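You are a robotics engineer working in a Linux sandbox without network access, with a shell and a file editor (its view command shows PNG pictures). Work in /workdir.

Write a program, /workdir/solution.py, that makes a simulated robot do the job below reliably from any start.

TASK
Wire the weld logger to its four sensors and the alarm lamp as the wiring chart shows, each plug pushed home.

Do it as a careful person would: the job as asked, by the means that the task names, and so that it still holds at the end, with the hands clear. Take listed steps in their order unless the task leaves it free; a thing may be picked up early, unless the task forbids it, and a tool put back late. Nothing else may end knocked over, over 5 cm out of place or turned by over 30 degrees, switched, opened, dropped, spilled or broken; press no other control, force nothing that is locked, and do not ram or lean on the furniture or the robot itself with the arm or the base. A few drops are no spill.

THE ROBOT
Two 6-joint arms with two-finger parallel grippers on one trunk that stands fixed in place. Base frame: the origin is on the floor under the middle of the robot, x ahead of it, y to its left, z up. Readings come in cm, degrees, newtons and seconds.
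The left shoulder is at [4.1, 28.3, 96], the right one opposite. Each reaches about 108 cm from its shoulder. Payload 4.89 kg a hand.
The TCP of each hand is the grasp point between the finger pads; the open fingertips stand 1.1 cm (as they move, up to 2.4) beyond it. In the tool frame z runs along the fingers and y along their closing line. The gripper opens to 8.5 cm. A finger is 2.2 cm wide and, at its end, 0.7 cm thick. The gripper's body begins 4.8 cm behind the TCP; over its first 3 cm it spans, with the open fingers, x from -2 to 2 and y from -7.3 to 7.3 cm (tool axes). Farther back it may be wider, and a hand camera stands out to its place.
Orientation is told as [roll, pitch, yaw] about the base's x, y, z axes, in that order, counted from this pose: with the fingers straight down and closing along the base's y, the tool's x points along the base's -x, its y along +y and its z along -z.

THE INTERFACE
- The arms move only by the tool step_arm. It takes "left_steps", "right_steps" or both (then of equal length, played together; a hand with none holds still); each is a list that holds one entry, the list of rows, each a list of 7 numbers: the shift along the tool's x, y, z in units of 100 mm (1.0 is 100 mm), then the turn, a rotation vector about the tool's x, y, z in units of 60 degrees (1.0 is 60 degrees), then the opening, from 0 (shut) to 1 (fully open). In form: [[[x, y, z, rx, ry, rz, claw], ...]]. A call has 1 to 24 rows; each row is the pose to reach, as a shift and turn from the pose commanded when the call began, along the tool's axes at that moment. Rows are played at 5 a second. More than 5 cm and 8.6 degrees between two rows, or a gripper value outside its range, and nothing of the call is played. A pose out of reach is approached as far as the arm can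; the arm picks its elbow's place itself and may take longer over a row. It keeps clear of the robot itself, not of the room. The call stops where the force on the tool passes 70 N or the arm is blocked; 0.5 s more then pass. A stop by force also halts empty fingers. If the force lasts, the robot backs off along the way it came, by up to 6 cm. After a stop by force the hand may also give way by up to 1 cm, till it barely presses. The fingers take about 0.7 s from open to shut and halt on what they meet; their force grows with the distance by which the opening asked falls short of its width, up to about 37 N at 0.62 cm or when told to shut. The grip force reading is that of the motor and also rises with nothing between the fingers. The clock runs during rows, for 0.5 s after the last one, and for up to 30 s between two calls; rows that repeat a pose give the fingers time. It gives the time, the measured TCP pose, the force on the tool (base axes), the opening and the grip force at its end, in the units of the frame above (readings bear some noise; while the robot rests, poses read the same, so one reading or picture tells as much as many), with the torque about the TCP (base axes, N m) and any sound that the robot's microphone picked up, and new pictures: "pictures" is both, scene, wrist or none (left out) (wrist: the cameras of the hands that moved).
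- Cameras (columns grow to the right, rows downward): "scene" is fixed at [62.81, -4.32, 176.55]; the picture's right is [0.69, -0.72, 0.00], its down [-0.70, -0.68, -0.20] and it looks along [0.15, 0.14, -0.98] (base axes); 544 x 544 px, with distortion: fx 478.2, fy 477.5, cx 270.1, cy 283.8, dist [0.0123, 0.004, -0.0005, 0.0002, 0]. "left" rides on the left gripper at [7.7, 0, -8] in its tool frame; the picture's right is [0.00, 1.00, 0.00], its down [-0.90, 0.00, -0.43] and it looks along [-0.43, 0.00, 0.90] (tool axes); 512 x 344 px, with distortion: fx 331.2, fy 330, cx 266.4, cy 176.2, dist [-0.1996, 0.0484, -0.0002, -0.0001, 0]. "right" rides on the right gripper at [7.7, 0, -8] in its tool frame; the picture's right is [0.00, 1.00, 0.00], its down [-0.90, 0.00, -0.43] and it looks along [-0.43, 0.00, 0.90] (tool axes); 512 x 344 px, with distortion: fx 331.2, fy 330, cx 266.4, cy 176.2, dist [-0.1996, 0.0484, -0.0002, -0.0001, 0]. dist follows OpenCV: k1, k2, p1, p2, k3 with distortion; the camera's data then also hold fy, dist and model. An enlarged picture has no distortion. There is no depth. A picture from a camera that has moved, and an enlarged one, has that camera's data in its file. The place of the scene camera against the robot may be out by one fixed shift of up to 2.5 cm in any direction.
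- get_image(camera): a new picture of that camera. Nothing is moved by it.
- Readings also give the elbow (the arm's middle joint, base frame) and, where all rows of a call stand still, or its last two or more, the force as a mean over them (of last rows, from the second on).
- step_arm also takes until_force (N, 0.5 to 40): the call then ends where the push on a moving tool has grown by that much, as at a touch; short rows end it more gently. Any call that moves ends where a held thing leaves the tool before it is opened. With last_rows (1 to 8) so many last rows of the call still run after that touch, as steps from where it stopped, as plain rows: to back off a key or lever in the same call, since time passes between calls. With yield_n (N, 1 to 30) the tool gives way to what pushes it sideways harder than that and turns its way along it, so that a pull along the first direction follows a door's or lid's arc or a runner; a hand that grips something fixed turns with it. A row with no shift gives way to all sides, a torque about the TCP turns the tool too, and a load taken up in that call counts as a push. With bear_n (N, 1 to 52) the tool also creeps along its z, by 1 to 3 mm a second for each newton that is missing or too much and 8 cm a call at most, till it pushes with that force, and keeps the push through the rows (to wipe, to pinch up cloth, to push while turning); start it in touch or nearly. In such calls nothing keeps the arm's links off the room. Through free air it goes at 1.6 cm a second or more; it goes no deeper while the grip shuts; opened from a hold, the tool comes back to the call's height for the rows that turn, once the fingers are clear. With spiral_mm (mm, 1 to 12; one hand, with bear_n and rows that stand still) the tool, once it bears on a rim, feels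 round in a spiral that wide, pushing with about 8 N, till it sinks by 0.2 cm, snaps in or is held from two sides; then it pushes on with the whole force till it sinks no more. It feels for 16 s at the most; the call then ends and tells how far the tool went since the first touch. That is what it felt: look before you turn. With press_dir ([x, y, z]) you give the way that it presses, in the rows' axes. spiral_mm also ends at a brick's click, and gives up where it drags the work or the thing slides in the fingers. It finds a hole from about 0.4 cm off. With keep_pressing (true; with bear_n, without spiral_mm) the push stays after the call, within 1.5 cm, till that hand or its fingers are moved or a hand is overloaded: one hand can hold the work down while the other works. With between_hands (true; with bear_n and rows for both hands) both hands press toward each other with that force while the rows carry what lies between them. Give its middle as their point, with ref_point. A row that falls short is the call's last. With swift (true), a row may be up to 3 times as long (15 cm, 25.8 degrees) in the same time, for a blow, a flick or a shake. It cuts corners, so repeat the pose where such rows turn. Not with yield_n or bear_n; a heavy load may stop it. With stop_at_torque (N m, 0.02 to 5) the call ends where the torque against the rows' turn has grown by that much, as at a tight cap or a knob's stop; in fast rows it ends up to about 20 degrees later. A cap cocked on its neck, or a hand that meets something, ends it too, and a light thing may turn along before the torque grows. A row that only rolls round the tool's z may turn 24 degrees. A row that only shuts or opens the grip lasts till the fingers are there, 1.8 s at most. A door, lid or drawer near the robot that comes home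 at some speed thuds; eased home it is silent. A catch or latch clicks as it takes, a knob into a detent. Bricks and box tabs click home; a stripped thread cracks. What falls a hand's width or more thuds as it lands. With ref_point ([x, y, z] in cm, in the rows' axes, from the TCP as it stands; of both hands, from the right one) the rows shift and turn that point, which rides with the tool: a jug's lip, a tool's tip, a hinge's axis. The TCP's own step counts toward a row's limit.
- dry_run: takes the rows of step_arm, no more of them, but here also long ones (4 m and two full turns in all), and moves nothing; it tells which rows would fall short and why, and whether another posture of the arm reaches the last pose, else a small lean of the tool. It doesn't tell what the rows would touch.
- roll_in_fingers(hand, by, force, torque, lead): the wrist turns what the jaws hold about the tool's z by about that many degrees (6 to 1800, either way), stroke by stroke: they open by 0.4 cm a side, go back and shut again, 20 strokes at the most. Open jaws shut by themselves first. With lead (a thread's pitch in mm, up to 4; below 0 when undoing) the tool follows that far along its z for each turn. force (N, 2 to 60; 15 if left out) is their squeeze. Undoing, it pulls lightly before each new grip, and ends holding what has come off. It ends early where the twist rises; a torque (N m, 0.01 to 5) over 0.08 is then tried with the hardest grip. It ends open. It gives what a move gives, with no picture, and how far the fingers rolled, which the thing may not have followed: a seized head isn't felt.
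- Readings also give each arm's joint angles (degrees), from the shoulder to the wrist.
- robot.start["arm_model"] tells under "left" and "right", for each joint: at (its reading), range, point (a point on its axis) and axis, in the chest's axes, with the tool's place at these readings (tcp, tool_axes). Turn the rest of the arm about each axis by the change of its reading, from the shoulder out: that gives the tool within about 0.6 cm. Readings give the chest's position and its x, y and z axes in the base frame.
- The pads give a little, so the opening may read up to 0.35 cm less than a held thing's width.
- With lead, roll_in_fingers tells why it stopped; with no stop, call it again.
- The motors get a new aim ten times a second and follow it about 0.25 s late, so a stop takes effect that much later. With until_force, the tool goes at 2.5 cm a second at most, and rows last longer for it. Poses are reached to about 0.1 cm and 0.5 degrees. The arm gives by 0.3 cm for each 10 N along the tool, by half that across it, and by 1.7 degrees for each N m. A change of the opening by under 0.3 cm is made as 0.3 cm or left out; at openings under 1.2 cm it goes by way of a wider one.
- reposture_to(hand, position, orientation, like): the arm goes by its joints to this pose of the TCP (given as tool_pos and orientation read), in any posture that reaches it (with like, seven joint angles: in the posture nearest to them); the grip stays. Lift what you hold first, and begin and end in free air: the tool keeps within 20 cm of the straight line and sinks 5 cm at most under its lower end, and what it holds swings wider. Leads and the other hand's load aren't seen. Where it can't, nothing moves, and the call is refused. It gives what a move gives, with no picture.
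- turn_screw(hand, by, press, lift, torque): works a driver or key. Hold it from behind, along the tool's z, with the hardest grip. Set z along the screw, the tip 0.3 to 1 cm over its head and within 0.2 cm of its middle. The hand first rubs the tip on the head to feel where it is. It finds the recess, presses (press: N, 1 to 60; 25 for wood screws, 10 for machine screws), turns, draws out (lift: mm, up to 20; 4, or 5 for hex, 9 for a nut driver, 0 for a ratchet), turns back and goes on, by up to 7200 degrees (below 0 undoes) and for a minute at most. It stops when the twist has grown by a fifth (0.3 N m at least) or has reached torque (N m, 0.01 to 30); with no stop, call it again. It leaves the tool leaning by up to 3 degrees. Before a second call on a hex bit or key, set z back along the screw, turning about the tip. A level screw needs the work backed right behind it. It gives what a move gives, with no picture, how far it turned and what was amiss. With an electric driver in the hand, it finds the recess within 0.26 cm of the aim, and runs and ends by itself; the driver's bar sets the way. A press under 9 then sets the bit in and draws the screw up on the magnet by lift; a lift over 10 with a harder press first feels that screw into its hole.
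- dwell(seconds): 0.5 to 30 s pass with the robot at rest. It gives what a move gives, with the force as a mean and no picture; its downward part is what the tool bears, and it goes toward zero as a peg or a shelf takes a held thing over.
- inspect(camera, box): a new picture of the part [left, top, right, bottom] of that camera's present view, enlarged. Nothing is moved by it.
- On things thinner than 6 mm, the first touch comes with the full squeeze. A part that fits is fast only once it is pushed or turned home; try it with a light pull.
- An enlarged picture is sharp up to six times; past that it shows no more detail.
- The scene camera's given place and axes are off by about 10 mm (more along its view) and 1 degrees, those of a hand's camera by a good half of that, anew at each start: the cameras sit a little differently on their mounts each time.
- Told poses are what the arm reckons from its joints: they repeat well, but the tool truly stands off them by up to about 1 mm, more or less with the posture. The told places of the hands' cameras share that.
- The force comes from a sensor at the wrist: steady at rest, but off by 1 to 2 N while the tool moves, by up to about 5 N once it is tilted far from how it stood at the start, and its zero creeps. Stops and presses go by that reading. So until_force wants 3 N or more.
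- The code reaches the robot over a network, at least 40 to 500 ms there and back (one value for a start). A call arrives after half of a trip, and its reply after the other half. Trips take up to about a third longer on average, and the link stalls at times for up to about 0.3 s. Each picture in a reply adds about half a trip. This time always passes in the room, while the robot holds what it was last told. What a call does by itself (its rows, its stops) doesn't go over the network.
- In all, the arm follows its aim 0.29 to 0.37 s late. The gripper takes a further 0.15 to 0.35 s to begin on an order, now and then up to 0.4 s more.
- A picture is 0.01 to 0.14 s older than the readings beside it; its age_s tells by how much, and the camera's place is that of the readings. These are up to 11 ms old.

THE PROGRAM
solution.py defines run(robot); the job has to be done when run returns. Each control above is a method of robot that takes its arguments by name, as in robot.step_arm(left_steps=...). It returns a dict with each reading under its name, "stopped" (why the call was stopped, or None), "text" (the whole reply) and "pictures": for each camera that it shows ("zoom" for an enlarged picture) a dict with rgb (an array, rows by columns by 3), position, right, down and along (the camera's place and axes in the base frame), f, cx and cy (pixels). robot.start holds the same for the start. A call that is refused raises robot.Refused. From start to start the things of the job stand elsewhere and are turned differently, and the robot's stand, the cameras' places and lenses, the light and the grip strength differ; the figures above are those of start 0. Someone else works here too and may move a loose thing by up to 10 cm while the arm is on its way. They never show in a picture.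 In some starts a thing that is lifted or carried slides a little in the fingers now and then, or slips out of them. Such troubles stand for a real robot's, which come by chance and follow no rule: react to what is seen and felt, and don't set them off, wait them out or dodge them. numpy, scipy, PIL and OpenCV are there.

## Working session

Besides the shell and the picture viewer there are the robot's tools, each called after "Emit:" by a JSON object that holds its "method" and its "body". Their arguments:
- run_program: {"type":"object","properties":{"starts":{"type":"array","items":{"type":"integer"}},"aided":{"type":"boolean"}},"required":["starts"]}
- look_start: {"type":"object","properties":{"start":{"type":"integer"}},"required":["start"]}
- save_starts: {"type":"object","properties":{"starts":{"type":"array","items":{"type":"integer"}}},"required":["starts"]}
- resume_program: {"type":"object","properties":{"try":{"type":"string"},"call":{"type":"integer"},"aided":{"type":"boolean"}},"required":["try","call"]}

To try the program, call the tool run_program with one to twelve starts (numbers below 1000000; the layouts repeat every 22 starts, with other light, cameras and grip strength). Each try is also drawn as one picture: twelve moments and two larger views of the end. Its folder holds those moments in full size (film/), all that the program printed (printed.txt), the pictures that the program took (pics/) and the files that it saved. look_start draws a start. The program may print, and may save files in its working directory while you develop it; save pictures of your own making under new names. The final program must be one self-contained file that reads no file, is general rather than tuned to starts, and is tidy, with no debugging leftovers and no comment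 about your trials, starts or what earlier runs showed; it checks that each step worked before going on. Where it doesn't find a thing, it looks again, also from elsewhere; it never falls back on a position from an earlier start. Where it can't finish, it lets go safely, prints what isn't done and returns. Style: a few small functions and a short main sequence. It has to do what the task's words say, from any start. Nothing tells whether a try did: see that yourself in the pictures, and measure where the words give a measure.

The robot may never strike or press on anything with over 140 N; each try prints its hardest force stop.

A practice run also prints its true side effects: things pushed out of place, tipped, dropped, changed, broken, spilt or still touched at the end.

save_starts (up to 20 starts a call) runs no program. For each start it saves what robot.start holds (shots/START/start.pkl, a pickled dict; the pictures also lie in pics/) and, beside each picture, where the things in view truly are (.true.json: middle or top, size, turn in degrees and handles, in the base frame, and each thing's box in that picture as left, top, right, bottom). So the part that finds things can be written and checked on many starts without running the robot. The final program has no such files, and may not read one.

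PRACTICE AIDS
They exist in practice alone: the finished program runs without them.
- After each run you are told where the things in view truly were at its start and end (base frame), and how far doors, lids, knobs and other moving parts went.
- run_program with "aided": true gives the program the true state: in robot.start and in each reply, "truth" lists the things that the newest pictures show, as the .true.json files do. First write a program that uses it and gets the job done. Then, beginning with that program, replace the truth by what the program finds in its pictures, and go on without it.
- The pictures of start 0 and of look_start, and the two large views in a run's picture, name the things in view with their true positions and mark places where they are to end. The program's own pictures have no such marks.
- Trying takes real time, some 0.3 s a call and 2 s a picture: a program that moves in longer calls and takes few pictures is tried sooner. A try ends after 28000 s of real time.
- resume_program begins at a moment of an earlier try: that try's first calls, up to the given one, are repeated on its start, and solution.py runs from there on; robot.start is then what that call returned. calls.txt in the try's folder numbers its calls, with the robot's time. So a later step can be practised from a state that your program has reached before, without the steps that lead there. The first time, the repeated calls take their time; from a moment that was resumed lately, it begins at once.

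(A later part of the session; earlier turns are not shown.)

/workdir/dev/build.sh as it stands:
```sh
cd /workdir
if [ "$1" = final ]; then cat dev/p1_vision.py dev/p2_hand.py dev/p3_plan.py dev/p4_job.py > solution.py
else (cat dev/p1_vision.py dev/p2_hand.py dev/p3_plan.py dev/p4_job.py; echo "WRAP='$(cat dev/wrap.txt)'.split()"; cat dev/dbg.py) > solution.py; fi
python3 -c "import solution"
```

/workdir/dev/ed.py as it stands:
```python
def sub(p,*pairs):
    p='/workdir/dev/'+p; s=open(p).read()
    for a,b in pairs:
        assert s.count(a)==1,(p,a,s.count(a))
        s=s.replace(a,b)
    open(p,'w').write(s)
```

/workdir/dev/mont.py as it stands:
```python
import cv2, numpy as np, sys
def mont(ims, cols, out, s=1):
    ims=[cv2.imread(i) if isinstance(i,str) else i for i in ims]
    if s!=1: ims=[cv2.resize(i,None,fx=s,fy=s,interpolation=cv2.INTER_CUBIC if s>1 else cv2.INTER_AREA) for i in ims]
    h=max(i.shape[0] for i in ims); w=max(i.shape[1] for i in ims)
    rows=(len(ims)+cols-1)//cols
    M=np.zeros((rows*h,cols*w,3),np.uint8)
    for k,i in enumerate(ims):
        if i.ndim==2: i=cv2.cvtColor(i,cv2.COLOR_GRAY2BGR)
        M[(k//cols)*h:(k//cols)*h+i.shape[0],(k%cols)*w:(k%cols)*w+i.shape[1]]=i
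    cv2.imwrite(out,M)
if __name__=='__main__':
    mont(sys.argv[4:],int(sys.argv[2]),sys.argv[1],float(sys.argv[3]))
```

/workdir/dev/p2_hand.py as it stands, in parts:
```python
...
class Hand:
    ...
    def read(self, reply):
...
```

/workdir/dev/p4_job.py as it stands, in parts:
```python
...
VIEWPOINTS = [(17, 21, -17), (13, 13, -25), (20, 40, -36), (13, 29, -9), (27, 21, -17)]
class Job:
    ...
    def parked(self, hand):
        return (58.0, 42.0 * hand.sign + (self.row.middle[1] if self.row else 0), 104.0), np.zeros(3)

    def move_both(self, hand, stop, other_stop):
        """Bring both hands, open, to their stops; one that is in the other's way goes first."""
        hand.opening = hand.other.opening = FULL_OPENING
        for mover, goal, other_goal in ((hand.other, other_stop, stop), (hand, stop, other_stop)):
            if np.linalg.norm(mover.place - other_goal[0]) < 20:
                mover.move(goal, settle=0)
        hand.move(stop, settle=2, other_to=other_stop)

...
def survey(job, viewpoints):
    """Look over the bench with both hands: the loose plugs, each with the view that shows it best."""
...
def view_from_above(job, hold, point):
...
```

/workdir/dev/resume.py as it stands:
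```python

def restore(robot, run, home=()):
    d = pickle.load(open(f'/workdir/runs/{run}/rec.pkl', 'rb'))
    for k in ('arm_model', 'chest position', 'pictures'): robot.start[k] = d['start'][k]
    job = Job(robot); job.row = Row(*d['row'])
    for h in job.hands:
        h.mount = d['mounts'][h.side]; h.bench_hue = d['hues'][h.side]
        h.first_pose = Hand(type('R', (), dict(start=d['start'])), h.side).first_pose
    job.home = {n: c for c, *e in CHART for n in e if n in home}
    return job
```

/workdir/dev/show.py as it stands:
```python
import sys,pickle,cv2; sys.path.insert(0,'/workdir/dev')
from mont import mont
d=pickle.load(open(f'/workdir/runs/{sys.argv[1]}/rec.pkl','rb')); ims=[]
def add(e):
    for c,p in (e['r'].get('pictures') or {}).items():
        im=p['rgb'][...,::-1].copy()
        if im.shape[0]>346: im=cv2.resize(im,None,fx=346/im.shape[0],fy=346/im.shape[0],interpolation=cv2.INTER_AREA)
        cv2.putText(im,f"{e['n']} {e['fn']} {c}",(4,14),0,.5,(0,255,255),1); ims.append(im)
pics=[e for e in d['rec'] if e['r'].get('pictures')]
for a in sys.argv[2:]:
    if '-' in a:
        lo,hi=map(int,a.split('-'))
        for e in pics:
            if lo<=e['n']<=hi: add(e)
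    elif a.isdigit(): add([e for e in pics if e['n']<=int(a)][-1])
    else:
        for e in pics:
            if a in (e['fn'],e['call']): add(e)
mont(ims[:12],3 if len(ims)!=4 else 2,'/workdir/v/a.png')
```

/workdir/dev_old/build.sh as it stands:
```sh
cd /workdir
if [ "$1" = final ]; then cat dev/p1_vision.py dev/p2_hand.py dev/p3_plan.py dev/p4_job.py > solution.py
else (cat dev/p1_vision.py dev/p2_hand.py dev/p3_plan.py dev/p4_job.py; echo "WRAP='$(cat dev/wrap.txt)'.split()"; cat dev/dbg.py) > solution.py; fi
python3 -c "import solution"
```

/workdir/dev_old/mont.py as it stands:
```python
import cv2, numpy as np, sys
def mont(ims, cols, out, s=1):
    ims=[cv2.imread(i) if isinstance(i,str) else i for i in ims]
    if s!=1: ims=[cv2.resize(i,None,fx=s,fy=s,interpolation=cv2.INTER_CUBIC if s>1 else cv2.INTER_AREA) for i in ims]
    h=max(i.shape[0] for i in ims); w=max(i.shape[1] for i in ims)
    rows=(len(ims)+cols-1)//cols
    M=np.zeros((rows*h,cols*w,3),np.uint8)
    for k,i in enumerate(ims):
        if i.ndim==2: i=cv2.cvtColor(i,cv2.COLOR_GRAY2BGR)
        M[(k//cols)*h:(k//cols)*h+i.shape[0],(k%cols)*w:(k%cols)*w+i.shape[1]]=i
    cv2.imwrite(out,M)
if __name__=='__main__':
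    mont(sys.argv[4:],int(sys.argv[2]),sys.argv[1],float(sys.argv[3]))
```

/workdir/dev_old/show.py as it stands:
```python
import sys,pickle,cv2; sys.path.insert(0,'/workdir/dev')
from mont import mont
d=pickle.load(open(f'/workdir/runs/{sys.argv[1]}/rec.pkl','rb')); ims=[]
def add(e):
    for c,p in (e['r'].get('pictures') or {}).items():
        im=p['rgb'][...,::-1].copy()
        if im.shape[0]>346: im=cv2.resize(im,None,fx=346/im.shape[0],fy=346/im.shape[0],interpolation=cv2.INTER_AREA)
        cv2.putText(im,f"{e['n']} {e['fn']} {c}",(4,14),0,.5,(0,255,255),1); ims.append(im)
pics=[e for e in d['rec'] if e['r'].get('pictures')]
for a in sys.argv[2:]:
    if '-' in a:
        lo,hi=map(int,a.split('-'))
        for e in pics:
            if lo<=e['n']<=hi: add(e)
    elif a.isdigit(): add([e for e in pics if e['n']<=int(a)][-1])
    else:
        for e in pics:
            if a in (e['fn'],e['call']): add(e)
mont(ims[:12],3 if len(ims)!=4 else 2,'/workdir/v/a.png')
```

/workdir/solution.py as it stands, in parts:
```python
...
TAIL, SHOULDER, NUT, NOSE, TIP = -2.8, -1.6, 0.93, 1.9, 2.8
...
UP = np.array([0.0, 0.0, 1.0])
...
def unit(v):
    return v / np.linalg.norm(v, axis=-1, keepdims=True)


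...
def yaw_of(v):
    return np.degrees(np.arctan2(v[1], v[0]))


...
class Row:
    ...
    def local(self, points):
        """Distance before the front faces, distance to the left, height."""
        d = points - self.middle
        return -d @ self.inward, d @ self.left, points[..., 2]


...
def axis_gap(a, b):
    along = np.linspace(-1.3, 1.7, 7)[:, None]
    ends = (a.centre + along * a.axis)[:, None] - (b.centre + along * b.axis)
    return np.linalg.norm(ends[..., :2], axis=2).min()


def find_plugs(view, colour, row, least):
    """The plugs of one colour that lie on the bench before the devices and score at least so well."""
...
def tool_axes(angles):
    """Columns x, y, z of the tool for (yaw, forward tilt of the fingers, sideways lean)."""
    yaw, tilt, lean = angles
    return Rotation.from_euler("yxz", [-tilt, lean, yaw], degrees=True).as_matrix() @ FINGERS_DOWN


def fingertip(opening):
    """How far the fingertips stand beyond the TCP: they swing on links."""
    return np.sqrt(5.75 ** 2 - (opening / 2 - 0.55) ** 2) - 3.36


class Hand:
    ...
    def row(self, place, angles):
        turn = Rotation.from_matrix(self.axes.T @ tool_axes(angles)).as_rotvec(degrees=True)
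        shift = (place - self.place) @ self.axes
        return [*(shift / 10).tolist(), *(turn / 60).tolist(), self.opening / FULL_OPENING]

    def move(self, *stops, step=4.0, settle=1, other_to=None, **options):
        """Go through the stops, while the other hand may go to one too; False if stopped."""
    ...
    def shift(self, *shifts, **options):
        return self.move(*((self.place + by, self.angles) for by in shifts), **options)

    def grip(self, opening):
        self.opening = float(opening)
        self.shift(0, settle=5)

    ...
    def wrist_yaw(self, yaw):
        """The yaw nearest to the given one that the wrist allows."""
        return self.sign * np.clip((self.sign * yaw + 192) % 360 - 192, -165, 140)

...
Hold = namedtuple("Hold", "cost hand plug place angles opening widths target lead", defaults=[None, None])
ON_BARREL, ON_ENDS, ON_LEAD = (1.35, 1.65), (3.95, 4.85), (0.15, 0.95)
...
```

```bash
cd /workdir; cp -r dev dev_021; python3 dev/sum.py 021_start37 021_start43 021_start48 021_start44; grep -H "passed its limit" runs/0{14,18,19,20,21}*/log.txt | cut -c1-220
```

```text
===== 021_start37

28 end l g84,-4 c4.3 MISS[6.45, 0.0, 6.4, 6.4]
39 side r y63,-18 >WIRE c0.0 snap
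54 side l r78,-11 >CURR c0.0 snap
69 side l b71,-3 >VOLT c0.0 snap
84 side r w78,-21 >ALAR c0.0 snap
99 end l g84,-3 c6.6 sc0.58 NOTSEEN
105 side r b66,-2 s-1.2 >D c0.7 snap
120 side r w74,-22 ln13. s-1.5 >C c3.3 fit(0.4,-0.3,r1,.56) snap
135 side r y72,-20 >E c0.0 snap
150 end l g84,-3 c10.6 sc0.59 NOTSEEN
155 lead40 l g84,-4 c14.8 sc0.57 MISS[2.0, 0.0, 2.0, 2.0]
166 lead3 l r77,-4 c3.5 sc0.58 to [-4.32 2.59 [171 carry F]
179 end l r77,-4 c4.8 to [-3.75 1.9
192 side l g80,-2 ln7. >GAS  c1.0 snap
208 side r r73,-2 >B c0.0 snap
223 lead9 l g84,-4 c10.5 sc0.58 MISS[2.0, 1.05, 1.95, 1.95]
234 lead13 l g84,-4 c13.5 sc0.57 to [-17.87 8.88 [239 carry F]
247 lead14 l g84,-4 c16.1 sc0.59 to [-17.85 10.28 [252 carry F]
260 lead15 l g84,-4 c18.6 sc0.57 to [-16.97 20.78 [265 carry F]
273 end l g84,-4 c17.6 sc0.57 NOTSEEN
278 lead10 l g84,-4 c19.1 sc0.57 to [-18.48 4.68 [283 carry F]
291 lead12 l g84,-4 c23.3 sc0.59 to [-18.36 6.08 [296 carry F]
304 end l g84,-4 c23.6 sc0.58 NOTSEEN
309 lead14 l g84,-4 c26.7 sc0.58 to [-17.43 10.98 [314 carry F]
322 lead17 l g84,-4 c29.0 sc0.58 to [-17.27 21.48 [327 carry pop]
336 side r g66,17 >A c0.3 MISS[2.67, 2.67, 2.67, 2.67]
350 side r g66,17 s-1.2 >A c2.3 MISS[2.65, 2.65, 2.65, 2.65]
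364 side r g66,17 s-0.1 >A c4.6 MISS[2.67, 2.67, 2.67, 2.67]
378 side r g66,17 s-1.2 >A c6.6 MISS[2.65, 2.65, 2.65, 2.65]
391 lead6 l g65,17 c7.8 to [9.85 4.71
404 end l g84,-5 c24.5 to [-11.9 1.89
417 side l g73,-4 >A c0.2 snap
443 SEATS 0.24/0.01/.55 0.23/0.08/.54 -0.61/-0.04/.27 0.26/0.03/.56 0.15/-0.09/.47 0.20/0.01/.60 0.18/0.05/.57 0.20/0.04/.53 0.23/0.02/.47 0.23/0.03/.51 OUT:  B [449 press_again F] pressed
456 side l g70,21 >GAS  c0.1 snap
481 SEATS 0.23/0.04/.56 0.22/0.11/.53 0.20/0.03/.47 0.21/0.03/.57 0.20/-0.01/.51 0.20/0.03/.59 0.17/0.07/.56 0.21/0.05/.52 0.21/-0.02/.46 0.21/0.02/.51 OUT: 
===== 021_start43

28 side l r66,-1 >CURR c0.0 [33 carry thud] snap
46 end r w84,-20 c3.8 to [-7.69 -2.31
62 side l g81,-1 ln13. >GAS  c1.7 snap
80 side r y64,-18 >WIRE c0.0 snap
98 side l b73,14 s-0.1 >VOLT c0.5 snap
116 side l g77,5 >A c0.0 snap
134 side r y73,-14 >E c0.0 snap
153 side r b69,14 s-0.1 >D c0.5 [158 carry LOST]
167 fish l r59,29 c4.0 sc0.00
185 side r b69,14 s-0.1 >D c2.7 snap
201 fish l r58,21 c4.0 sc0.00 to [-0.48 1.2
219 side l r68,30 >B c0.0 snap
237 end r w75,-23 c4.3 sc0.56 MISS[6.44, 0.36, 6.4, 6.4]
248 end r w78,-22 c4.7 sc0.56 to [-5.75 -3.71
261 side r w60,-30 >ALAR c0.0 fit(0.4,-0.3,r1,.61) snap
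277 side r w72,-26 >C c0.0 snap
302 SEATS 0.12/-0.21/.44 0.19/0.04/.58 0.20/0.03/.52 0.16/0.04/.58 0.21/0.00/.64 0.21/-0.00/.75 0.23/0.03/.66 0.22/0.04/.65 0.25/0.13/.54 0.21/-0.01/.62 OUT:  CURRENT  WIRE SPEED [308 press_again F] pressed [316 press_again F] pressed
333 SEATS 0.18/-0.03/.55 0.20/0.03/.58 0.16/-0.00/.52 0.13/0.02/.59 0.21/0.01/.64 0.22/0.00/.73 0.24/0.05/.65 0.24/0.05/.65 0.27/0.03/.56 0.24/-0.02/.61 OUT: 
===== 021_start48

28 side l r67,3 >CURR c0.0 snap
43 end l g90,2 c4.5 to [-13.8 6.11
56 side r w83,-20 >ALAR c0.0 snap
71 end r y68,-30 c3.9 to [5.33 4.
84 side r w80,-29 >C c0.0 snap
99 side l b78,-7 >VOLT c0.1 snap
114 side r b82,-9 >D c0.1 snap
130 side r r72,7 s-1.8 >B c0.7 [138 plug_in F] fit(0.3,0.6,r23,.56) NOTIN to [ 2.9 -5.8
150 side r r75,1 >B c0.0 fit(0.2,-0.3,r-9,.64) snap
165 side l g83,3 >GAS  c0.2 snap
181 side r g74,5 >A c0.2 [186 carry LOST]
194 end r y72,-26 c3.9 sc0.56 to [5.5 2.6
207 end r y79,-23 c4.1 to [-6.4 -0.2
220 side r y73,-23 >WIRE c0.0 snap
236 side r g74,4 s-1.2 >A c2.5 sc0.45 snap
252 side r y79,-23 >E c5.4 snap
277 SEATS 0.18/-0.02/.57 0.17/0.05/.60 0.16/-0.00/.50 0.12/0.07/.60 0.18/0.07/.54 -0.09/-0.27/.40 0.09/0.28/.48 0.11/0.15/.52 0.20/0.06/.50 0.20/0.05/.52 OUT:  CURRENT  GAS FLOW  C  D  E [283 press_again F] pressed [291 press_again F] pressed [300 press_again F] pressed [308 press_again F] pressed [316 press_again F] pressed
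333 SEATS 0.15/-0.00/.59 0.14/0.01/.60 0.19/0.01/.50 0.15/0.09/.59 0.21/0.08/.53 0.16/0.07/.62 0.23/0.08/.56 0.15/0.13/.56 0.22/0.08/.50 0.21/0.08/.53 OUT: 
===== 021_start44

28 end r w83,-17 c3.8 to [-8.22 -0.21
41 end l g82,4 c3.8 to [-6.54 -7.91
54 side r w79,-17 >ALAR c0.0 snap
69 side l g79,2 >GAS  c0.0 snap
84 side r y66,-9 >WIRE c0.0 snap
99 side r y70,-9 >E c0.0 snap
114 side l r69,1 s-0.1 >CURR c0.3 snap
129 side r w71,-22 >C c0.0 [134 carry thud] [134 carry LOST]
141 side r w70,-22 >C c0.0 snap
159 lead2 l g74,1 c3.4 sc0.00 to [2.32 3.3
172 side l g76,5 >A c0.0 fit(0.2,-0.2,r-6,.70) snap
187 lead2 l r71,2 c3.3 sc0.32 to [-3.06 4.
200 side l r68,5 >B c0.0 snap
215 side l b67,11 >VOLT c0.0 [220 carry LOST]
227 side l b76,17 s-1.2 >VOLT c1.7 fit(-0.0,0.5,r2,.71) snap
242 end l b72,13 c4.0 to [-4.17 -2.3
256 side r b69,11 >D c0.5 snap
281 SEATS 0.22/-0.04/.60 0.23/-0.01/.59 0.22/-0.02/.52 0.24/-0.00/.62 0.22/0.04/.61 0.15/0.05/.74 0.16/0.08/.63 0.21/0.03/.59 0.19/0.01/.55 0.17/0.01/.60 OUT:  C  D [287 press_again F] pressed [295 press_again F] pressed
312 SEATS 0.21/-0.06/.59 0.21/-0.03/.59 0.20/-0.02/.53 0.21/0.01/.62 0.22/0.03/.60 0.19/0.05/.72 0.20/0.10/.60 0.21/0.05/.58 0.21/0.07/.55 0.19/0.04/.59 OUT: 
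runs/020_start50/log.txt:   [75] take step_arm stop=row 2 (left hand): the force on the tool passed its limit at 70  [] p=[63.59, 4.04, 77.7] f=[-1.1, 0.0, 3.3] w=0.0
runs/021_start37/log.txt:   [357] take step_arm stop=row 9 (left hand): the force on the tool passed its limit at 70  [] p=[65.81, 16.62, 98.11] f=[6.4, -12.4, -7.2] w=2.65
runs/021_start43/log.txt:   [241] take step_arm stop=row 2 (right hand): the force on the tool passed its limit at 70 [] p=[74.43, -22.16, 77.84] f=[2.7, -1.2, 3.3] w=0.36
```

```bash
cd /workdir; python3 dev/sum.py 021_start72 021_start31 021_start32 021_start34 021_start35 021_start36 021_start39 021_start99 | grep -v -E '^[0-9]+ side . [a-z][-0-9,]+( s[-0-9.]+)? >[A-Z ]+ c[0-9.]+ snap$' | sed -E 's/SEATS.*OUT/SEATS/'
```

```text
===== 021_start72

73 lead10 l g84,13 c4.5 to [-10.77 15.89
134 side l g81,16 >GAS  c0.0 fit(0.0,-0.0,r-4,.69) snap
205 SEATS: 
===== 021_start31

119 lead3 l y74,-6 c3.4 sc0.29 to [-4.55 2.61
133 side r y73,-6 s-0.1 >E c1.6 sc0.35 fit(0.9,-0.3,r4,.49) [141 plug_in F] fit(-0.1,0.8,r18,.50) NOTIN to [-2.64 3.3
166 end l b73,4 c3.8 to [3.76 1.89
213 side l g78,-4 s-0.1 >A c0.5 [218 carry F]
252 SEATS:  C  D [258 press_again F] pressed [266 press_again F] pressed
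283 SEATS: 
===== 021_start32

28 side r y61,-5 >WIRE c0.0 fit(0.5,0.7,r11,.73) snap
43 side r w80,-5 ln-13. >ALAR c1.7 snap
89 side l g78,4 ln-7. s0.2 >GAS  c3.6 snap
122 side r w76,-7 s-0.1 >C c0.4 fit(-0.3,-0.5,r-11,.57) [130 plug_in F] fit(0.2,0.7,r10,.88) snap
158 end l b70,14 c6.6 to [-2.35 -5.1
211 SEATS:  A  C  E [217 press_again F] pressed [226 press_again F] pressed [234 press_again F] pressed
251 SEATS: 
===== 021_start34

73 end l g83,7 c3.8 to [-8.04 -0.2
148 fish l r58,32 c4.0 sc0.00
163 side l g79,7 ln7. >GAS  c1.0 snap
196 side l r59,7 >B c3.8 sc0.47 fit(-0.3,0.9,r12,.74) snap
221 SEATS:  VOLTAGE [227 press_again F] pressed
244 SEATS: 
===== 021_start35

43 end l y83,6 c3.8 to [-7.62 2.59
56 side r w81,-7 ln-7. >ALAR c1.1 fit(0.8,-0.6,r4,.50) [64 plug_in F] fit(-0.0,0.0,r-0,.47) [67 plug_in F] fit(-0.8,0.7,r-4,.62) snap
77 end l g82,16 c3.9 to [-7.03 4.
90 side r y79,7 >E c0.1 sc0.57 snap
136 side l b65,14 s-1.2 >VOLT c0.5 fit(-0.6,0.3,r-3,.54) [144 plug_in F] fit(1.4,0.1,r22,.56) [147 plug_in F] fit(-0.1,-0.3,r-7,.52) [150 plug_in F] fit(-0.5,-0.1,r-11,.51) snap
190 end l g79,20 c3.9 to [-2.41 -5.8
218 side l g70,14 s-1.2 >A c4.3 MISS[3.08, 1.68, 3.08, 3.08]
229 end l g70,13 c5.5 to [ 4.13 -1.6
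267 SEATS: 
===== 021_start36

58 end r w84,-27 c3.8 to [-7.69 1.9
101 side l g82,10 ln13. >GAS  c1.7 snap
116 end l b66,-8 c3.8 sc0.58 to [5.98 0.5
199 lead2 l r66,3 c3.4 sc0.00 to [ 1.86 -6.5
237 SEATS:  VOLTAGE  D  E  WIRE SPEED [243 press_again F] pressed [251 press_again F] pressed [259 press_again F] pressed [267 press_again F] pressed
284 SEATS: 
===== 021_start39

43 end l r60,21 c3.8 sc0.57 to [10.2 1.2
149 side l w73,-12 s1.0 c4.0 sc0.44
155 lead4 l g76,14 c3.6 to [-7.19 -3.
168 side l g68,11 >A c0.0 [173 carry LOST]
184 side l w73,-12 >C c2.0 sc0.56 fit(0.6,0.1,r-7,.54) [192 plug_in F] fit(-0.1,-0.8,r-2,.59) [195 plug_in F] fit(1.0,0.5,r13,.62) [198 plug_in F] fit(-0.9,0.7,r1,.67) snap
208 end l g68,11 c5.0 to [ 2.65 -3.7
224 side l g70,7 s-1.2 >A c0.5 fit(0.2,0.0,r-6,.62) snap
239 end l r70,27 c5.5 sc0.55 to [-2.26 -7.2
277 SEATS:  CURRENT  D [283 press_again F] pressed [291 press_again F] pressed
308 SEATS: 
===== 021_start99

136 lead6 r y88,-31 c3.7 sc0.41 to [-7.84 11.69
149 side r y78,-28 >E c0.0 fit(0.0,0.5,r6,.70) snap
181 side r r73,8 s-1.8 >B c2.7 fit(-1.0,-0.1,r-20,.47) [189 plug_in F] fit(0.9,1.6,r7,.36) NOTIN to [ 0.22 -16.3
200 lead8 l r82,-9 c4.2 sc0.47 to [-2.66 14.5
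239 SEATS:  GAS FLOW  D [245 press_again F] pressed [253 press_again F] pressed
270 SEATS: 
```

```bash
cd /workdir; awk '/^\[33[0-9]|^   \[33|^\[34|^   \[34|^\[35|^   \[35/' runs/021_start37/log.txt | cut -c1-230; python3 - <<'E'
import pickle
d=pickle.load(open('/workdir/runs/021_start37/rec.pkl','rb'))
for e in d['rec']:
    if 334<=e['n']<=360 and e['call']=='step_arm':
        r=e['r']; print(e['n'],e['fn'],e['side'],r['left_tool_pos'],r['left_force'],r['right_tool_pos'],r['right_orientation'],r['right_force'],(r['stopped'] or '')[:150])
E
python3 dev/show.py 021_start37 28 38 99 155 221 234 247 322 334 336 404
```

```text
[34 t68] take: None
[330 t851] lay_down: None
[333 t854] survey: g(65.4,17.4,74.8,-47,0.61) 
[333 t854] choose: Hold(side r green [65.4 17.4] sc0.61 ang[-47.  12.   0.] w3.1 s-0.7 z76.51 -> A c0.0)
[336 t862] look_at_plug: Hold(side r green [65.5 17.4] sc0.77 ang[-47.  12.   0.] w2.7 s-0.7 z76.55 -> A c0.3)
[343 t873] take: None
[347 t879] survey: g(65.4,17.3,74.8,-46,0.63) 
[347 t879] choose: Hold(side r green [65.4 17.3] sc0.63 ang[-46.  12.   0.] w3.1 s-1.2 z76.51 -> A c2.1)
[350 t887] look_at_plug: Hold(side r green [65.5 17.4] sc0.76 ang[-46.  12.   0.] w2.7 s-1.2 z76.55 -> A c2.3)
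   [357] take step_arm stop=row 9 (left hand): the force on the tool passed its limit at 70  [] p=[65.81, 16.62, 98.11] f=[6.4, -12.4, -7.2] w=2.65
[357 t898] take: None
334 look_at_plug left [57.98, 27.55, 103.91] [-0.1, 0.9, -0.2] [68.93, -31.43, 102.98] [0.1, 3.9, 0.1] [-0.7, -0.7, 0.0] 
335 look_at_plug left [57.97, 27.56, 104.04] [0.5, 0.7, 0.1] [66.77, 15.89, 90.69] [0.0, 0.1, -46.6] [-0.3, -1.0, 0.1] 
337 take right [57.96, 27.56, 104.03] [0.5, 0.9, 0.1] [65.75, 16.89, 88.55] [-0.2, -6.6, -46.6] [0.0, -0.3, 0.3] 
338 take right [57.97, 27.54, 104.03] [0.6, 0.9, 0.2] [65.77, 16.88, 88.07] [-0.3, -6.5, -46.6] [-0.1, -0.1, 0.3] 
339 take right [57.97, 27.54, 104.03] [0.5, 0.7, 0.3] [65.77, 16.88, 88.08] [-0.2, -6.5, -46.6] [0.1, 0.0, 0.4] 
340 take right [57.97, 27.54, 104.03] [0.5, 0.8, 0.2] [65.77, 16.88, 88.07] [-0.2, -6.5, -46.6] [0.0, 0.0, 0.5] 
343 take right [57.96, 27.5, 106.13] [-14.4, 3.0, 46.0] [66.09, 16.44, 99.65] [-2.4, -14.1, -48.2] [15.1, -2.0, -47.1] 
344 survey right [58.03, 27.62, 104.05] [0.4, 0.8, 0.5] [70.1, -30.88, 99.35] [7.1, 7.0, 2.6] [-0.7, -0.9, 0.0] 
345 survey left [68.85, 6.51, 102.97] [0.2, 1.6, -0.5] [69.01, -31.47, 103.01] [-0.1, 4.1, 0.1] [-0.8, 0.0, -0.2] 
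348 look_at_plug left [57.97, 27.52, 103.93] [0.2, 1.2, -0.4] [69.01, -31.44, 103.01] [-0.1, 4.1, 0.1] [-0.6, -0.4, -0.4] 
349 look_at_plug left [58.03, 27.58, 104.05] [0.1, 0.9, -0.1] [66.66, 15.88, 90.88] [-0.1, 0.2, -46.1] [-0.3, -0.9, -0.1] 
351 take right [58.02, 27.58, 104.05] [0.0, 0.9, 0.1] [65.57, 17.01, 88.59] [0.1, -6.0, -46.2] [0.2, -0.2, 0.1] 
352 take right [58.03, 27.57, 104.05] [0.0, 1.0, 0.1] [65.57, 17.02, 88.4] [0.1, -6.0, -46.2] [0.1, -0.1, 0.4] 
353 take right [58.03, 27.57, 104.05] [0.0, 0.9, 0.2] [65.56, 17.03, 88.39] [0.0, -6.5, -46.2] [0.2, 0.0, 0.3] 
354 take right [58.03, 27.57, 104.05] [-0.1, 0.9, 0.1] [65.57, 17.02, 88.39] [0.0, -6.5, -46.2] [0.2, -0.2, 0.3] 
357 take right [57.74, 27.99, 105.38] [-8.9, 17.9, 2.8] [65.81, 16.62, 98.11] [-4.2, -18.4, -48.9] [6.4, -12.4, -7.2] stopped in row 9 (left hand): the force on the tool passed its limit at 70 N (the readings are from after the stop) (hand on the other arm); the comma
358 survey right [57.96, 27.02, 106.89] [-0.4, 0.4, 0.4] [69.02, -31.24, 100.73] [3.0, 5.3, 0.6] [-0.6, -0.4, -0.2] 
359 survey left [68.87, 6.58, 102.98] [0.6, 1.2, 0.1] [69.03, -31.46, 102.97] [0.0, 4.3, 0.2] [-0.5, -0.5, -0.4] 
```

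View /workdir/v/a.png

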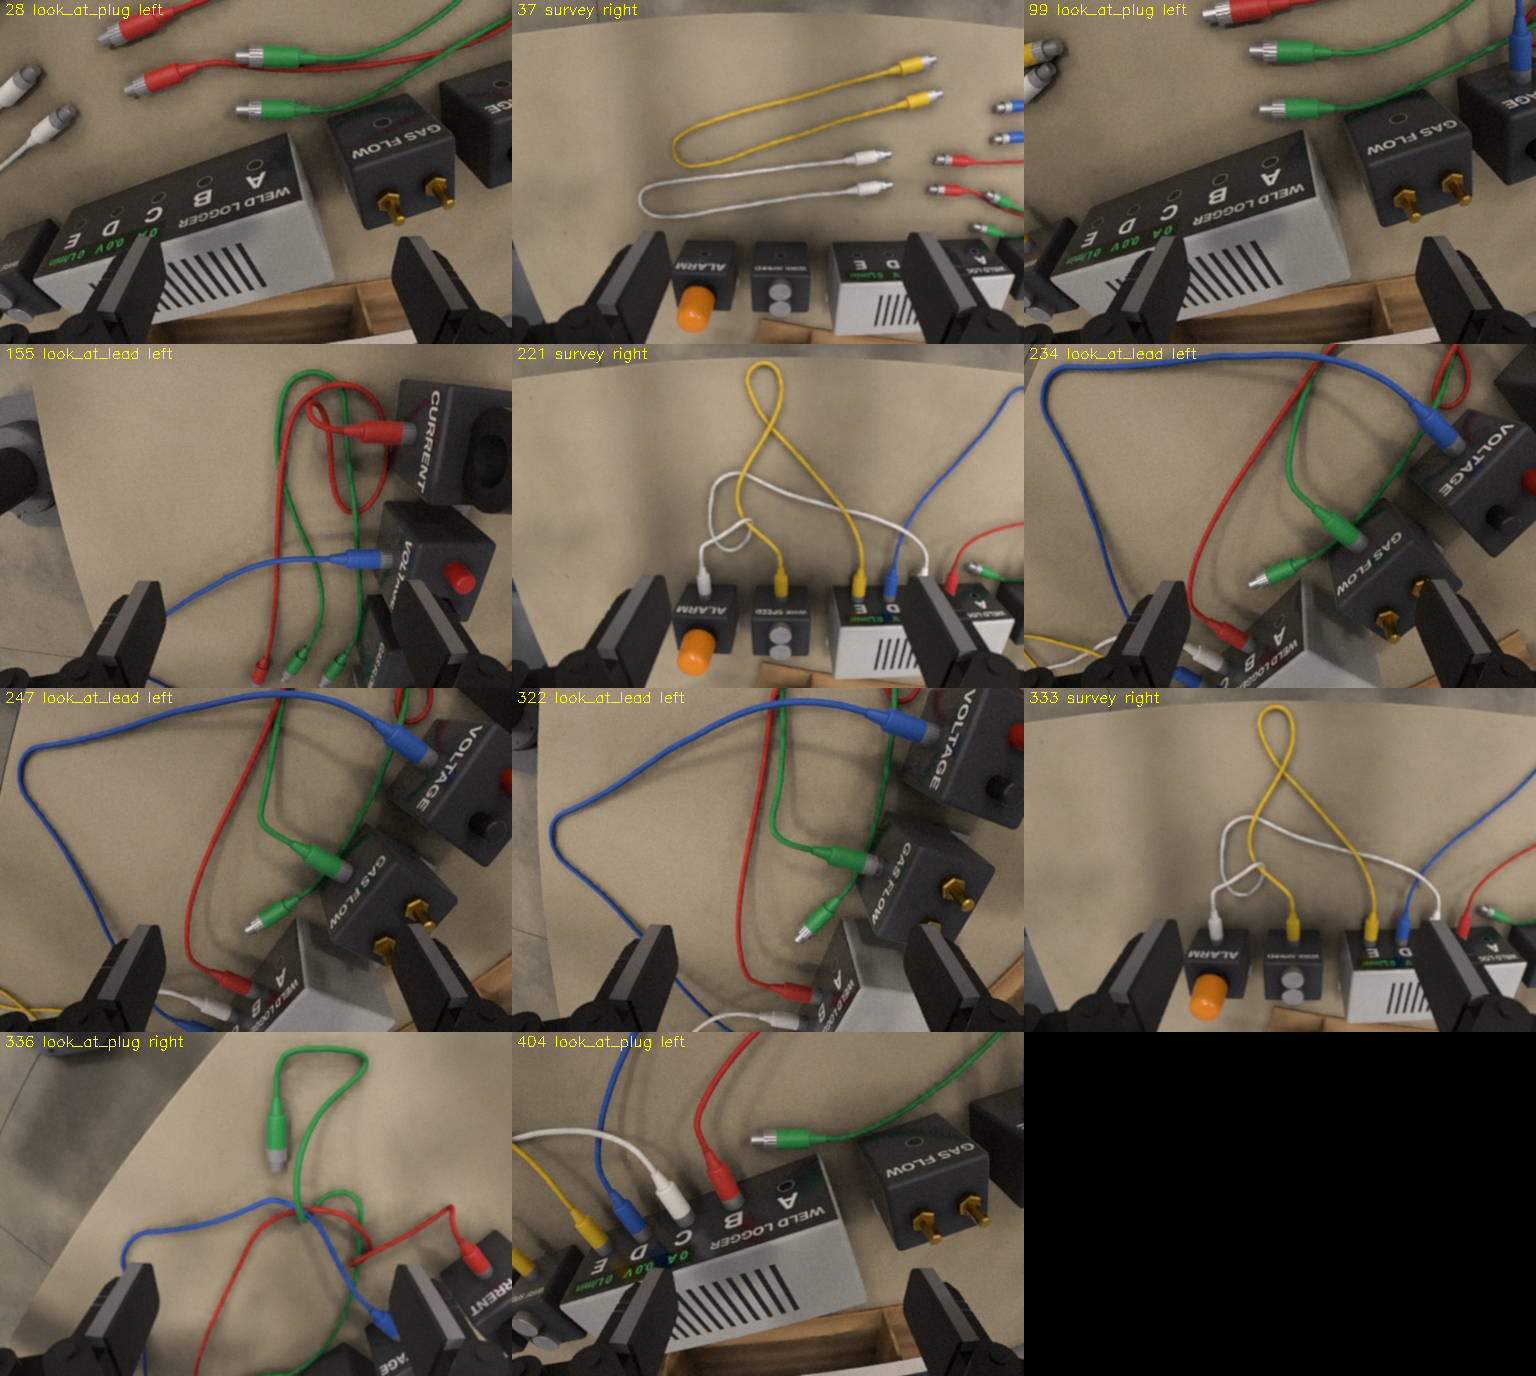

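```bash
cd /workdir/dev; cat > t_end.py <<'E'
import sys,re,glob,pickle,numpy as np
rows=[]
for f in sorted(sum((glob.glob(f'/workdir/runs/{p}*/log.txt') for p in sys.argv[1:]),[])):
    L=open(f).read().splitlines()
    if 'find_row' not in L[0]: continue
    d=pickle.load(open(f.replace('log.txt','rec.pkl'),'rb')); by={e['n']:e for e in d['rec']}; x0=d['row'][0]
    for i,l in enumerate(L):
        m=re.search(r'\[(\d+) .*look_at_plug: Hold\(end (\w) (\w+) \[\s*(\S+)\s+([^\s\]]+)\s*\] sc(\S+) ang\[\s*(\S+)\s+(\S+)\s+([^\s\]]+)\s*\] w\S+ s(\S+) z(\S+) -> .* c(\S+)\)',l)
        if not m: continue
        n=int(m[1]); side='left' if m[2]=='l' else 'right'; es=[]
        while by[n+1]['fn']=='take': n+=1; es.append(by[n]['r'])
        if len(es)<4: continue
        rest=' '.join(L[i+1:i+7]); rest=rest.split('survey')[0]
        res='MISS' if 'take: None' in rest else 'lost' if 'left the tool' in rest else 'ok'
        a,b=es[2],es[3]
        rows.append((float(m[8]),res,f"{f.split('/')[3][:3]+f.split('/')[3][9:]:7}{m[1]:>4} {m[2]} {m[3][0]} b{x0-float(m[4]):4.1f} yaw{float(m[7]):5.0f} t{float(m[8]):3.0f} c{m[12]:>4} dz{a[side+'_tool_pos'][2]-float(m[11]):5.2f} fz{a[side+'_force'][2]:5.1f} | dz{b[side+'_tool_pos'][2]-float(m[11]):5.2f} fz{b[side+'_force'][2]:5.1f} w{b[side+'_width']:.2f} g{b[side+'_gripper_force']:.0f} {res}"))
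for r in sorted(rows): print(r[2])
E
python3 t_end.py 018 019 020 021
```

```text
01838    99 l g b 7.3 yaw  -15 t  8 c 3.0 dz 0.01 fz  0.9 | dz 0.89 fz  1.9 w0.00 g34 MISS
01841    41 r w b 2.6 yaw   17 t  8 c 3.1 dz 0.02 fz  1.0 | dz 0.80 fz 15.1 w0.00 g26 MISS
01842    43 l g b 4.3 yaw  -38 t  8 c 3.1 dz-0.03 fz  0.4 | dz 0.84 fz  2.7 w0.00 g33 MISS
01930   149 l g b 7.9 yaw    3 t  8 c 4.0 dz 0.02 fz  0.4 | dz 0.76 fz 11.9 w0.32 g28 MISS
02050    71 l b b22.8 yaw   43 t  8 c 3.9 dz 0.04 fz  0.7 | dz 0.76 fz  3.3 w0.00 g26 MISS
02143   237 r w b11.0 yaw   39 t  8 c 4.3 dz 0.05 fz  2.9 | dz 0.90 fz  3.3 w0.36 g12 MISS
01925    70 l g b 4.0 yaw  -28 t  8 c 3.9 dz 0.00 fz  1.0 | dz 0.08 fz  3.3 w4.41 g28 lost
01925    97 l g b 5.6 yaw  -28 t  8 c 4.1 dz-0.01 fz  0.6 | dz 0.06 fz  3.1 w4.41 g28 lost
01838    73 l g b 3.8 yaw  -18 t  8 c 3.1 dz 0.01 fz  0.3 | dz 0.17 fz  4.3 w4.40 g43 ok
01838    86 l w b 5.2 yaw    8 t  8 c 3.0 dz-0.02 fz  1.2 | dz 0.14 fz  4.2 w4.40 g44 ok
01838   181 l b b12.6 yaw   16 t  8 c 3.2 dz 0.01 fz  0.9 | dz 0.16 fz  3.5 w4.40 g43 ok
01838   194 l w b12.4 yaw   20 t  8 c 3.4 dz 0.02 fz  1.8 | dz 0.18 fz  4.7 w4.40 g44 ok
01841    28 l g b 2.1 yaw   -8 t  8 c 3.0 dz 0.03 fz -0.2 | dz 0.15 fz  2.1 w4.39 g36 ok
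01841    52 r w b 2.0 yaw   18 t  8 c 3.7 dz-0.02 fz  1.7 | dz 0.01 fz  1.2 w4.36 g35 ok
01841    95 r w b 6.4 yaw   13 t  8 c 3.0 dz-0.07 fz  0.8 | dz 0.11 fz  5.3 w4.39 g36 ok
01841   188 r w b13.9 yaw   28 t  8 c 3.1 dz-0.04 fz  0.6 | dz 0.11 fz  3.7 w4.39 g36 ok
01841   222 l b b17.9 yaw   -3 t  8 c 3.0 dz 0.01 fz  0.2 | dz 0.10 fz  2.3 w4.39 g35 ok
01842    67 l w b 5.3 yaw   -3 t  8 c 3.0 dz-0.01 fz -0.4 | dz 0.14 fz  3.2 w4.40 g42 ok
01842   186 l b b14.6 yaw   26 t  8 c 3.1 dz-0.04 fz -0.1 | dz 0.12 fz  4.4 w4.40 g42 ok
01842   214 l b b15.9 yaw   54 t  8 c 3.6 dz 0.01 fz  0.1 | dz 0.17 fz  3.6 w4.40 g42 ok
01855   152 r g b 9.4 yaw   -4 t  8 c 3.2 dz-0.01 fz  0.5 | dz 0.16 fz  2.9 w4.45 g27 ok
01855   426 l b b12.6 yaw  -27 t  8 c 3.1 dz 0.08 fz  1.3 | dz 0.27 fz  5.4 w4.47 g27 ok
01923    28 l g b 3.6 yaw  -24 t  8 c 3.9 dz-0.05 fz  1.2 | dz 0.10 fz  3.3 w4.41 g27 ok
01923   116 l g b 7.1 yaw  -14 t  8 c 4.0 dz-0.06 fz  0.7 | dz 0.12 fz  2.8 w4.41 g27 ok
01923   174 l g b11.1 yaw  -23 t  8 c 3.9 dz 0.03 fz  0.5 | dz 0.10 fz  2.7 w4.41 g27 ok
01924    78 l g b13.7 yaw   23 t  8 c 4.3 dz 0.00 fz  0.9 | dz 0.13 fz  3.0 w4.41 g27 ok
01924   221 l b b11.0 yaw   21 t  8 c 4.0 dz-0.03 fz  1.4 | dz 0.14 fz  3.3 w4.41 g28 ok
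01925    84 l w b 5.4 yaw   18 t  8 c 3.9 dz 0.07 fz  0.3 | dz 0.06 fz  0.4 w4.41 g28 ok
01925   110 l g b 6.8 yaw  -24 t  8 c 4.4 dz 0.03 fz  1.4 | dz 0.08 fz  3.7 w4.41 g27 ok
01925   198 l w b10.1 yaw   25 t  8 c 3.9 dz-0.08 fz  1.7 | dz 0.08 fz  3.1 w4.41 g28 ok
01929    28 r w b 3.6 yaw   -5 t  8 c 3.8 dz-0.03 fz  0.6 | dz 0.16 fz  2.7 w4.45 g34 ok
01929    84 l b b 8.0 yaw   30 t  8 c 4.0 dz-0.05 fz  0.6 | dz 0.14 fz  4.2 w4.45 g34 ok
01929   176 l b b10.0 yaw   28 t  8 c 4.0 dz 0.00 fz  0.6 | dz 0.20 fz  4.1 w4.42 g35 ok
01930    28 l g b 3.7 yaw  -10 t  8 c 3.8 dz 0.02 fz -0.2 | dz 0.12 fz  2.4 w4.41 g43 ok
01930   210 r b b21.1 yaw   15 t  8 c 4.2 dz-0.02 fz  0.0 | dz 0.01 fz  2.3 w4.41 g43 ok
02060    58 l g b 3.8 yaw  -18 t  8 c 3.9 dz-0.03 fz  0.4 | dz 0.16 fz  4.2 w4.39 g28 ok
02060    71 l w b 5.2 yaw    8 t  8 c 3.8 dz 0.08 fz  0.2 | dz 0.15 fz  2.4 w4.39 g27 ok
02060    84 l r b 9.2 yaw   37 t  8 c 4.0 dz-0.05 fz  0.6 | dz 0.11 fz  3.1 w4.39 g28 ok
02060   154 l g b 7.1 yaw  -15 t  8 c 3.9 dz-0.03 fz  0.1 | dz 0.10 fz  3.3 w4.39 g28 ok
02060   211 l g b12.4 yaw  -10 t  8 c 4.2 dz-0.03 fz  0.0 | dz 0.17 fz  4.1 w4.39 g28 ok
02063    28 l g b 2.1 yaw   -8 t  8 c 3.8 dz-0.01 fz  0.1 | dz 0.04 fz  2.3 w4.39 g39 ok
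02063    41 r w b 2.6 yaw   16 t  8 c 3.9 dz 0.00 fz  0.4 | dz 0.09 fz  3.0 w4.39 g40 ok
02063    99 r w b 6.5 yaw   15 t  8 c 4.6 dz 0.01 fz  0.5 | dz 0.08 fz  3.1 w4.39 g40 ok
02063   188 r w b 7.7 yaw   16 t  8 c 5.4 dz-0.01 fz  0.2 | dz 0.01 fz  0.5 w4.39 g40 ok
02063   202 l w b14.0 yaw   26 t  8 c 3.9 dz-0.04 fz  0.8 | dz 0.01 fz  2.4 w4.39 g40 ok
02077   149 r g b 9.5 yaw   -4 t  8 c 4.0 dz 0.06 fz  0.8 | dz 0.14 fz  2.3 w4.39 g33 ok
02086    43 l g b 4.3 yaw  -39 t  8 c 3.9 dz 0.02 fz  0.3 | dz 0.15 fz  2.1 w4.40 g36 ok
02131   166 l b b13.2 yaw   14 t  8 c 3.8 dz-0.03 fz -0.1 | dz 0.09 fz  2.8 w4.39 g33 ok
02132   158 l b b16.0 yaw   -1 t  8 c 6.6 dz 0.02 fz  1.0 | dz 0.06 fz  3.1 w4.44 g33 ok
02134    73 l g b 2.6 yaw   -6 t  8 c 3.8 dz-0.05 fz -0.3 | dz 0.08 fz  2.0 w4.40 g34 ok
02135    43 l y b 3.2 yaw  -13 t  8 c 3.8 dz 0.00 fz  0.0 | dz 0.14 fz  2.7 w4.39 g42 ok
02135    77 l g b 4.0 yaw  -28 t  8 c 3.9 dz-0.06 fz  0.1 | dz 0.09 fz  3.4 w4.39 g42 ok
02135   190 l g b 7.2 yaw  -25 t  8 c 3.9 dz 0.03 fz -0.1 | dz 0.15 fz  1.9 w4.39 g43 ok
02135   229 l g b15.7 yaw  -37 t  8 c 5.5 dz 0.08 fz  0.5 | dz 0.11 fz  2.1 w4.39 g44 ok
02136    58 r w b 2.5 yaw   -8 t  8 c 3.8 dz-0.06 fz  0.7 | dz 0.13 fz  4.3 w4.41 g24 ok
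02136   116 l b b20.3 yaw   11 t  8 c 3.8 dz-0.01 fz -0.7 | dz 0.08 fz  1.6 w4.41 g24 ok
02137   179 l r b 9.0 yaw   -8 t  8 c 4.8 dz 0.00 fz -0.1 | dz 0.12 fz  2.2 w4.40 g42 ok
02139    43 l r b25.7 yaw   -3 t  8 c 3.8 dz 0.01 fz  0.7 | dz 0.11 fz  2.6 w4.39 g28 ok
02139   208 l g b18.0 yaw  -18 t  8 c 5.0 dz 0.08 fz  0.4 | dz 0.15 fz  2.7 w4.44 g28 ok
02139   239 l r b16.5 yaw  -27 t  8 c 5.5 dz-0.01 fz  0.1 | dz 0.09 fz  3.1 w4.44 g28 ok
02143    46 r w b 2.2 yaw   10 t  8 c 3.8 dz-0.04 fz  0.1 | dz 0.10 fz  2.8 w4.41 g40 ok
02143   248 r w b 8.2 yaw   11 t  8 c 4.7 dz-0.07 fz  1.0 | dz 0.07 fz  3.1 w4.41 g39 ok
02144    28 r w b 3.1 yaw    2 t  8 c 3.8 dz 0.02 fz  0.8 | dz 0.14 fz  2.5 w4.40 g32 ok
02144    41 l g b 3.6 yaw   12 t  8 c 3.8 dz 0.02 fz  1.0 | dz 0.09 fz  3.1 w4.40 g32 ok
02144   242 l b b13.7 yaw    3 t  8 c 4.0 dz-0.02 fz  1.2 | dz 0.07 fz  2.7 w4.40 g31 ok
02148    71 r y b23.3 yaw   35 t  8 c 3.9 dz 0.01 fz  1.0 | dz 0.15 fz  5.1 w4.40 g32 ok
02148   194 r y b19.3 yaw   22 t  8 c 3.9 dz 0.00 fz  1.3 | dz 0.10 fz  3.8 w4.40 g32 ok
02148   207 r y b11.7 yaw   -5 t  8 c 4.1 dz-0.02 fz  1.7 | dz 0.18 fz  4.9 w4.40 g32 ok
01828    28 l g b 2.1 yaw   18 t 16 c 4.1 dz 0.06 fz  1.1 | dz 0.55 fz 11.1 w0.00 g30 MISS
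01924    43 r w b 3.0 yaw   39 t 16 c 5.0 dz 0.01 fz -0.5 | dz 0.57 fz  2.7 w0.00 g21 MISS
01924    54 r w b 2.4 yaw   32 t 16 c 7.0 dz-0.03 fz -0.7 | dz 0.58 fz  9.8 w0.00 g18 MISS
01927    43 l g b 2.7 yaw  -36 t 16 c 5.0 dz-0.04 fz  0.2 | dz 0.49 fz  0.9 w0.00 g21 MISS
01927    54 l g b 2.0 yaw  -26 t 16 c 6.9 dz 0.03 fz -0.1 | dz 0.54 fz  2.4 w0.00 g22 MISS
02084    28 r w b 1.3 yaw   -7 t 16 c 4.9 dz 0.00 fz  1.7 | dz 0.57 fz  2.9 w0.00 g35 MISS
02084    39 r w b 1.1 yaw   -5 t 16 c 6.9 dz 0.01 fz  1.3 | dz 0.58 fz  3.8 w0.00 g35 MISS
02137    28 l g b 2.4 yaw  -21 t 16 c 4.3 dz-0.04 fz  0.4 | dz 0.67 fz 11.7 w0.00 g33 MISS
01842    54 l g b 3.1 yaw  -37 t 16 c 3.8 dz 0.01 fz  0.0 | dz 0.05 fz  2.8 w4.40 g42 ok
01862    28 r w b 1.3 yaw   -8 t 16 c 4.1 dz-0.03 fz  0.7 | dz 0.00 fz  0.8 w4.40 g35 ok
01923    42 l w b 3.5 yaw  -22 t 16 c 4.3 dz 0.03 fz  1.0 | dz 0.08 fz  3.3 w4.41 g27 ok
02137   404 l g b 2.1 yaw  -21 t 16 c24.5 dz-0.01 fz  0.8 | dz 0.02 fz  3.1 w4.40 g42 ok
02148    43 l g b 1.2 yaw    3 t 16 c 4.5 dz-0.05 fz -0.4 | dz 0.12 fz  2.0 w4.40 g32 ok
```

```bash
cd /workdir/dev; python3 - <<'E'
from ed import sub
sub('p4_job.py',
 ("""        return (58.0, 42.0 * hand.sign + (self.row.middle[1] if self.row else 0), 104.0), np.zeros(3)
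""","""        return (42.0, 48.0 * hand.sign, 104.0), np.zeros(3)
"""),
 ("if np.linalg.norm(mover.place - other_goal[0]) < 20:","if mover.sign * (mover.place[1] - other_goal[0][1]) < 22:"),
)
E
cat > ex9.py <<'E'

def pinch(hand, plug, tilt, ride, offset, lean=7):
    length = TIP - SHOULDER
    side = min((1, -1), key=lambda s: abs((yaw_of(plug.axis) - 90 * s + 180) % 360 - 180))
    angles = np.array([hand.wrist_yaw(yaw_of(plug.axis) - 90 * side), tilt, -lean * side])
    place = plug.centre + SHOULDER * plug.axis - tool_axes(angles) @ (offset, -side * (length + 0.1) / 2, fingertip(length) + ride)
    return Hold(0, hand, plug, place, angles, 6.4, ON_ENDS)

def _run(robot):
    job = restore(robot, RUN)
    out = []
    for k, (tilt, ride, offset, lean) in enumerate(TRIALS):
        if k % 4 == 0:
            seen = [p for p, _ in survey(job, VIEWPOINTS[:1])]
            seen = [p for p in seen if 7 < job.row.local(p.centre)[0] < 22 and p.score > 0.4 and abs(p.axis[1]) > 0.6
                    and all(q is p or axis_gap(p, q) > 2.5 for q in seen)]
        plug = seen[(k * 3 + k // 8) % len(seen)]
        hand = job.hands[int(plug.centre[1] < -2)]
        view = view_from_above(job, pinch(hand, plug, tilt, ride, offset), plug.centre)
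        near = [p for p in find_plugs(view, plug.colour, job.row, 0.3) if np.linalg.norm(p.centre - plug.centre) < 3]
        if not near: continue
        plug = min(near, key=lambda p: np.linalg.norm(p.centre - plug.centre) - 2 * p.score)
        hold = pinch(hand, plug, tilt, ride, offset, lean)
        way = tool_axes(hold.angles)[:, 2]; way = unit(way - plug.axis * (way @ plug.axis))
        hand.opening = 6.4
        hand.move((hold.place - 10 * way, hold.angles), (hold.place - 1.6 * way, hold.angles), step=1.5, settle=2)
        hand.move((hold.place, hold.angles), step=0.2, until_force=3.5)
        z0 = hand.place[2] - hold.place[2]
        hand.grip(3.45); w, z, f = hand.width, hand.place[2] - hold.place[2], hand.force[2]
        hand.shift(2.5 * UP, -0.0 * UP + 2.5 * UP + (0.5, 0.5, 0), step=1); w2 = hand.width
        hand.move((hold.place + 0.15 * UP, hold.angles), step=0.5, until_force=4)
        hand.grip(5.6); hand.shift(3 * UP, 14 * UP, step=2.2, settle=0)
        out.append(f't{tilt} r{ride} o{offset} l{lean} {plug.colour[0]} z0 {z0:.2f} z {z:.2f} f {f:.0f} w {w:.2f} {w2:.2f} ' + ('ok' if w2 > 4.2 else 'FAIL'))
    open('out.txt', 'w').write('\n'.join(sorted(out)) + '\n')
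E
sh build.sh; cat resume.py ex9.py >> ../solution.py; cat >> ../solution.py <<'E'
RUN='021_start44'
TRIALS=[(t,r,o,7) for o in (0,0.55) for t in (8,16,24,32) for r in (0.1,0.22,0.35,0.48)]
E
cd ..; python3 -c "import solution"; head -30 runs/021_start44/calls.txt | cut -c1-100 | tail -10
```

```text
21 33.2 s get_image
22 36.0 s step_arm
23 36.2 s get_image
24 42.6 s step_arm
25 42.8 s get_image
26 43.1 s get_image
27 49.4 s step_arm
28 49.6 s get_image
29 52.0 s step_arm
30 55.1 s step_arm
```

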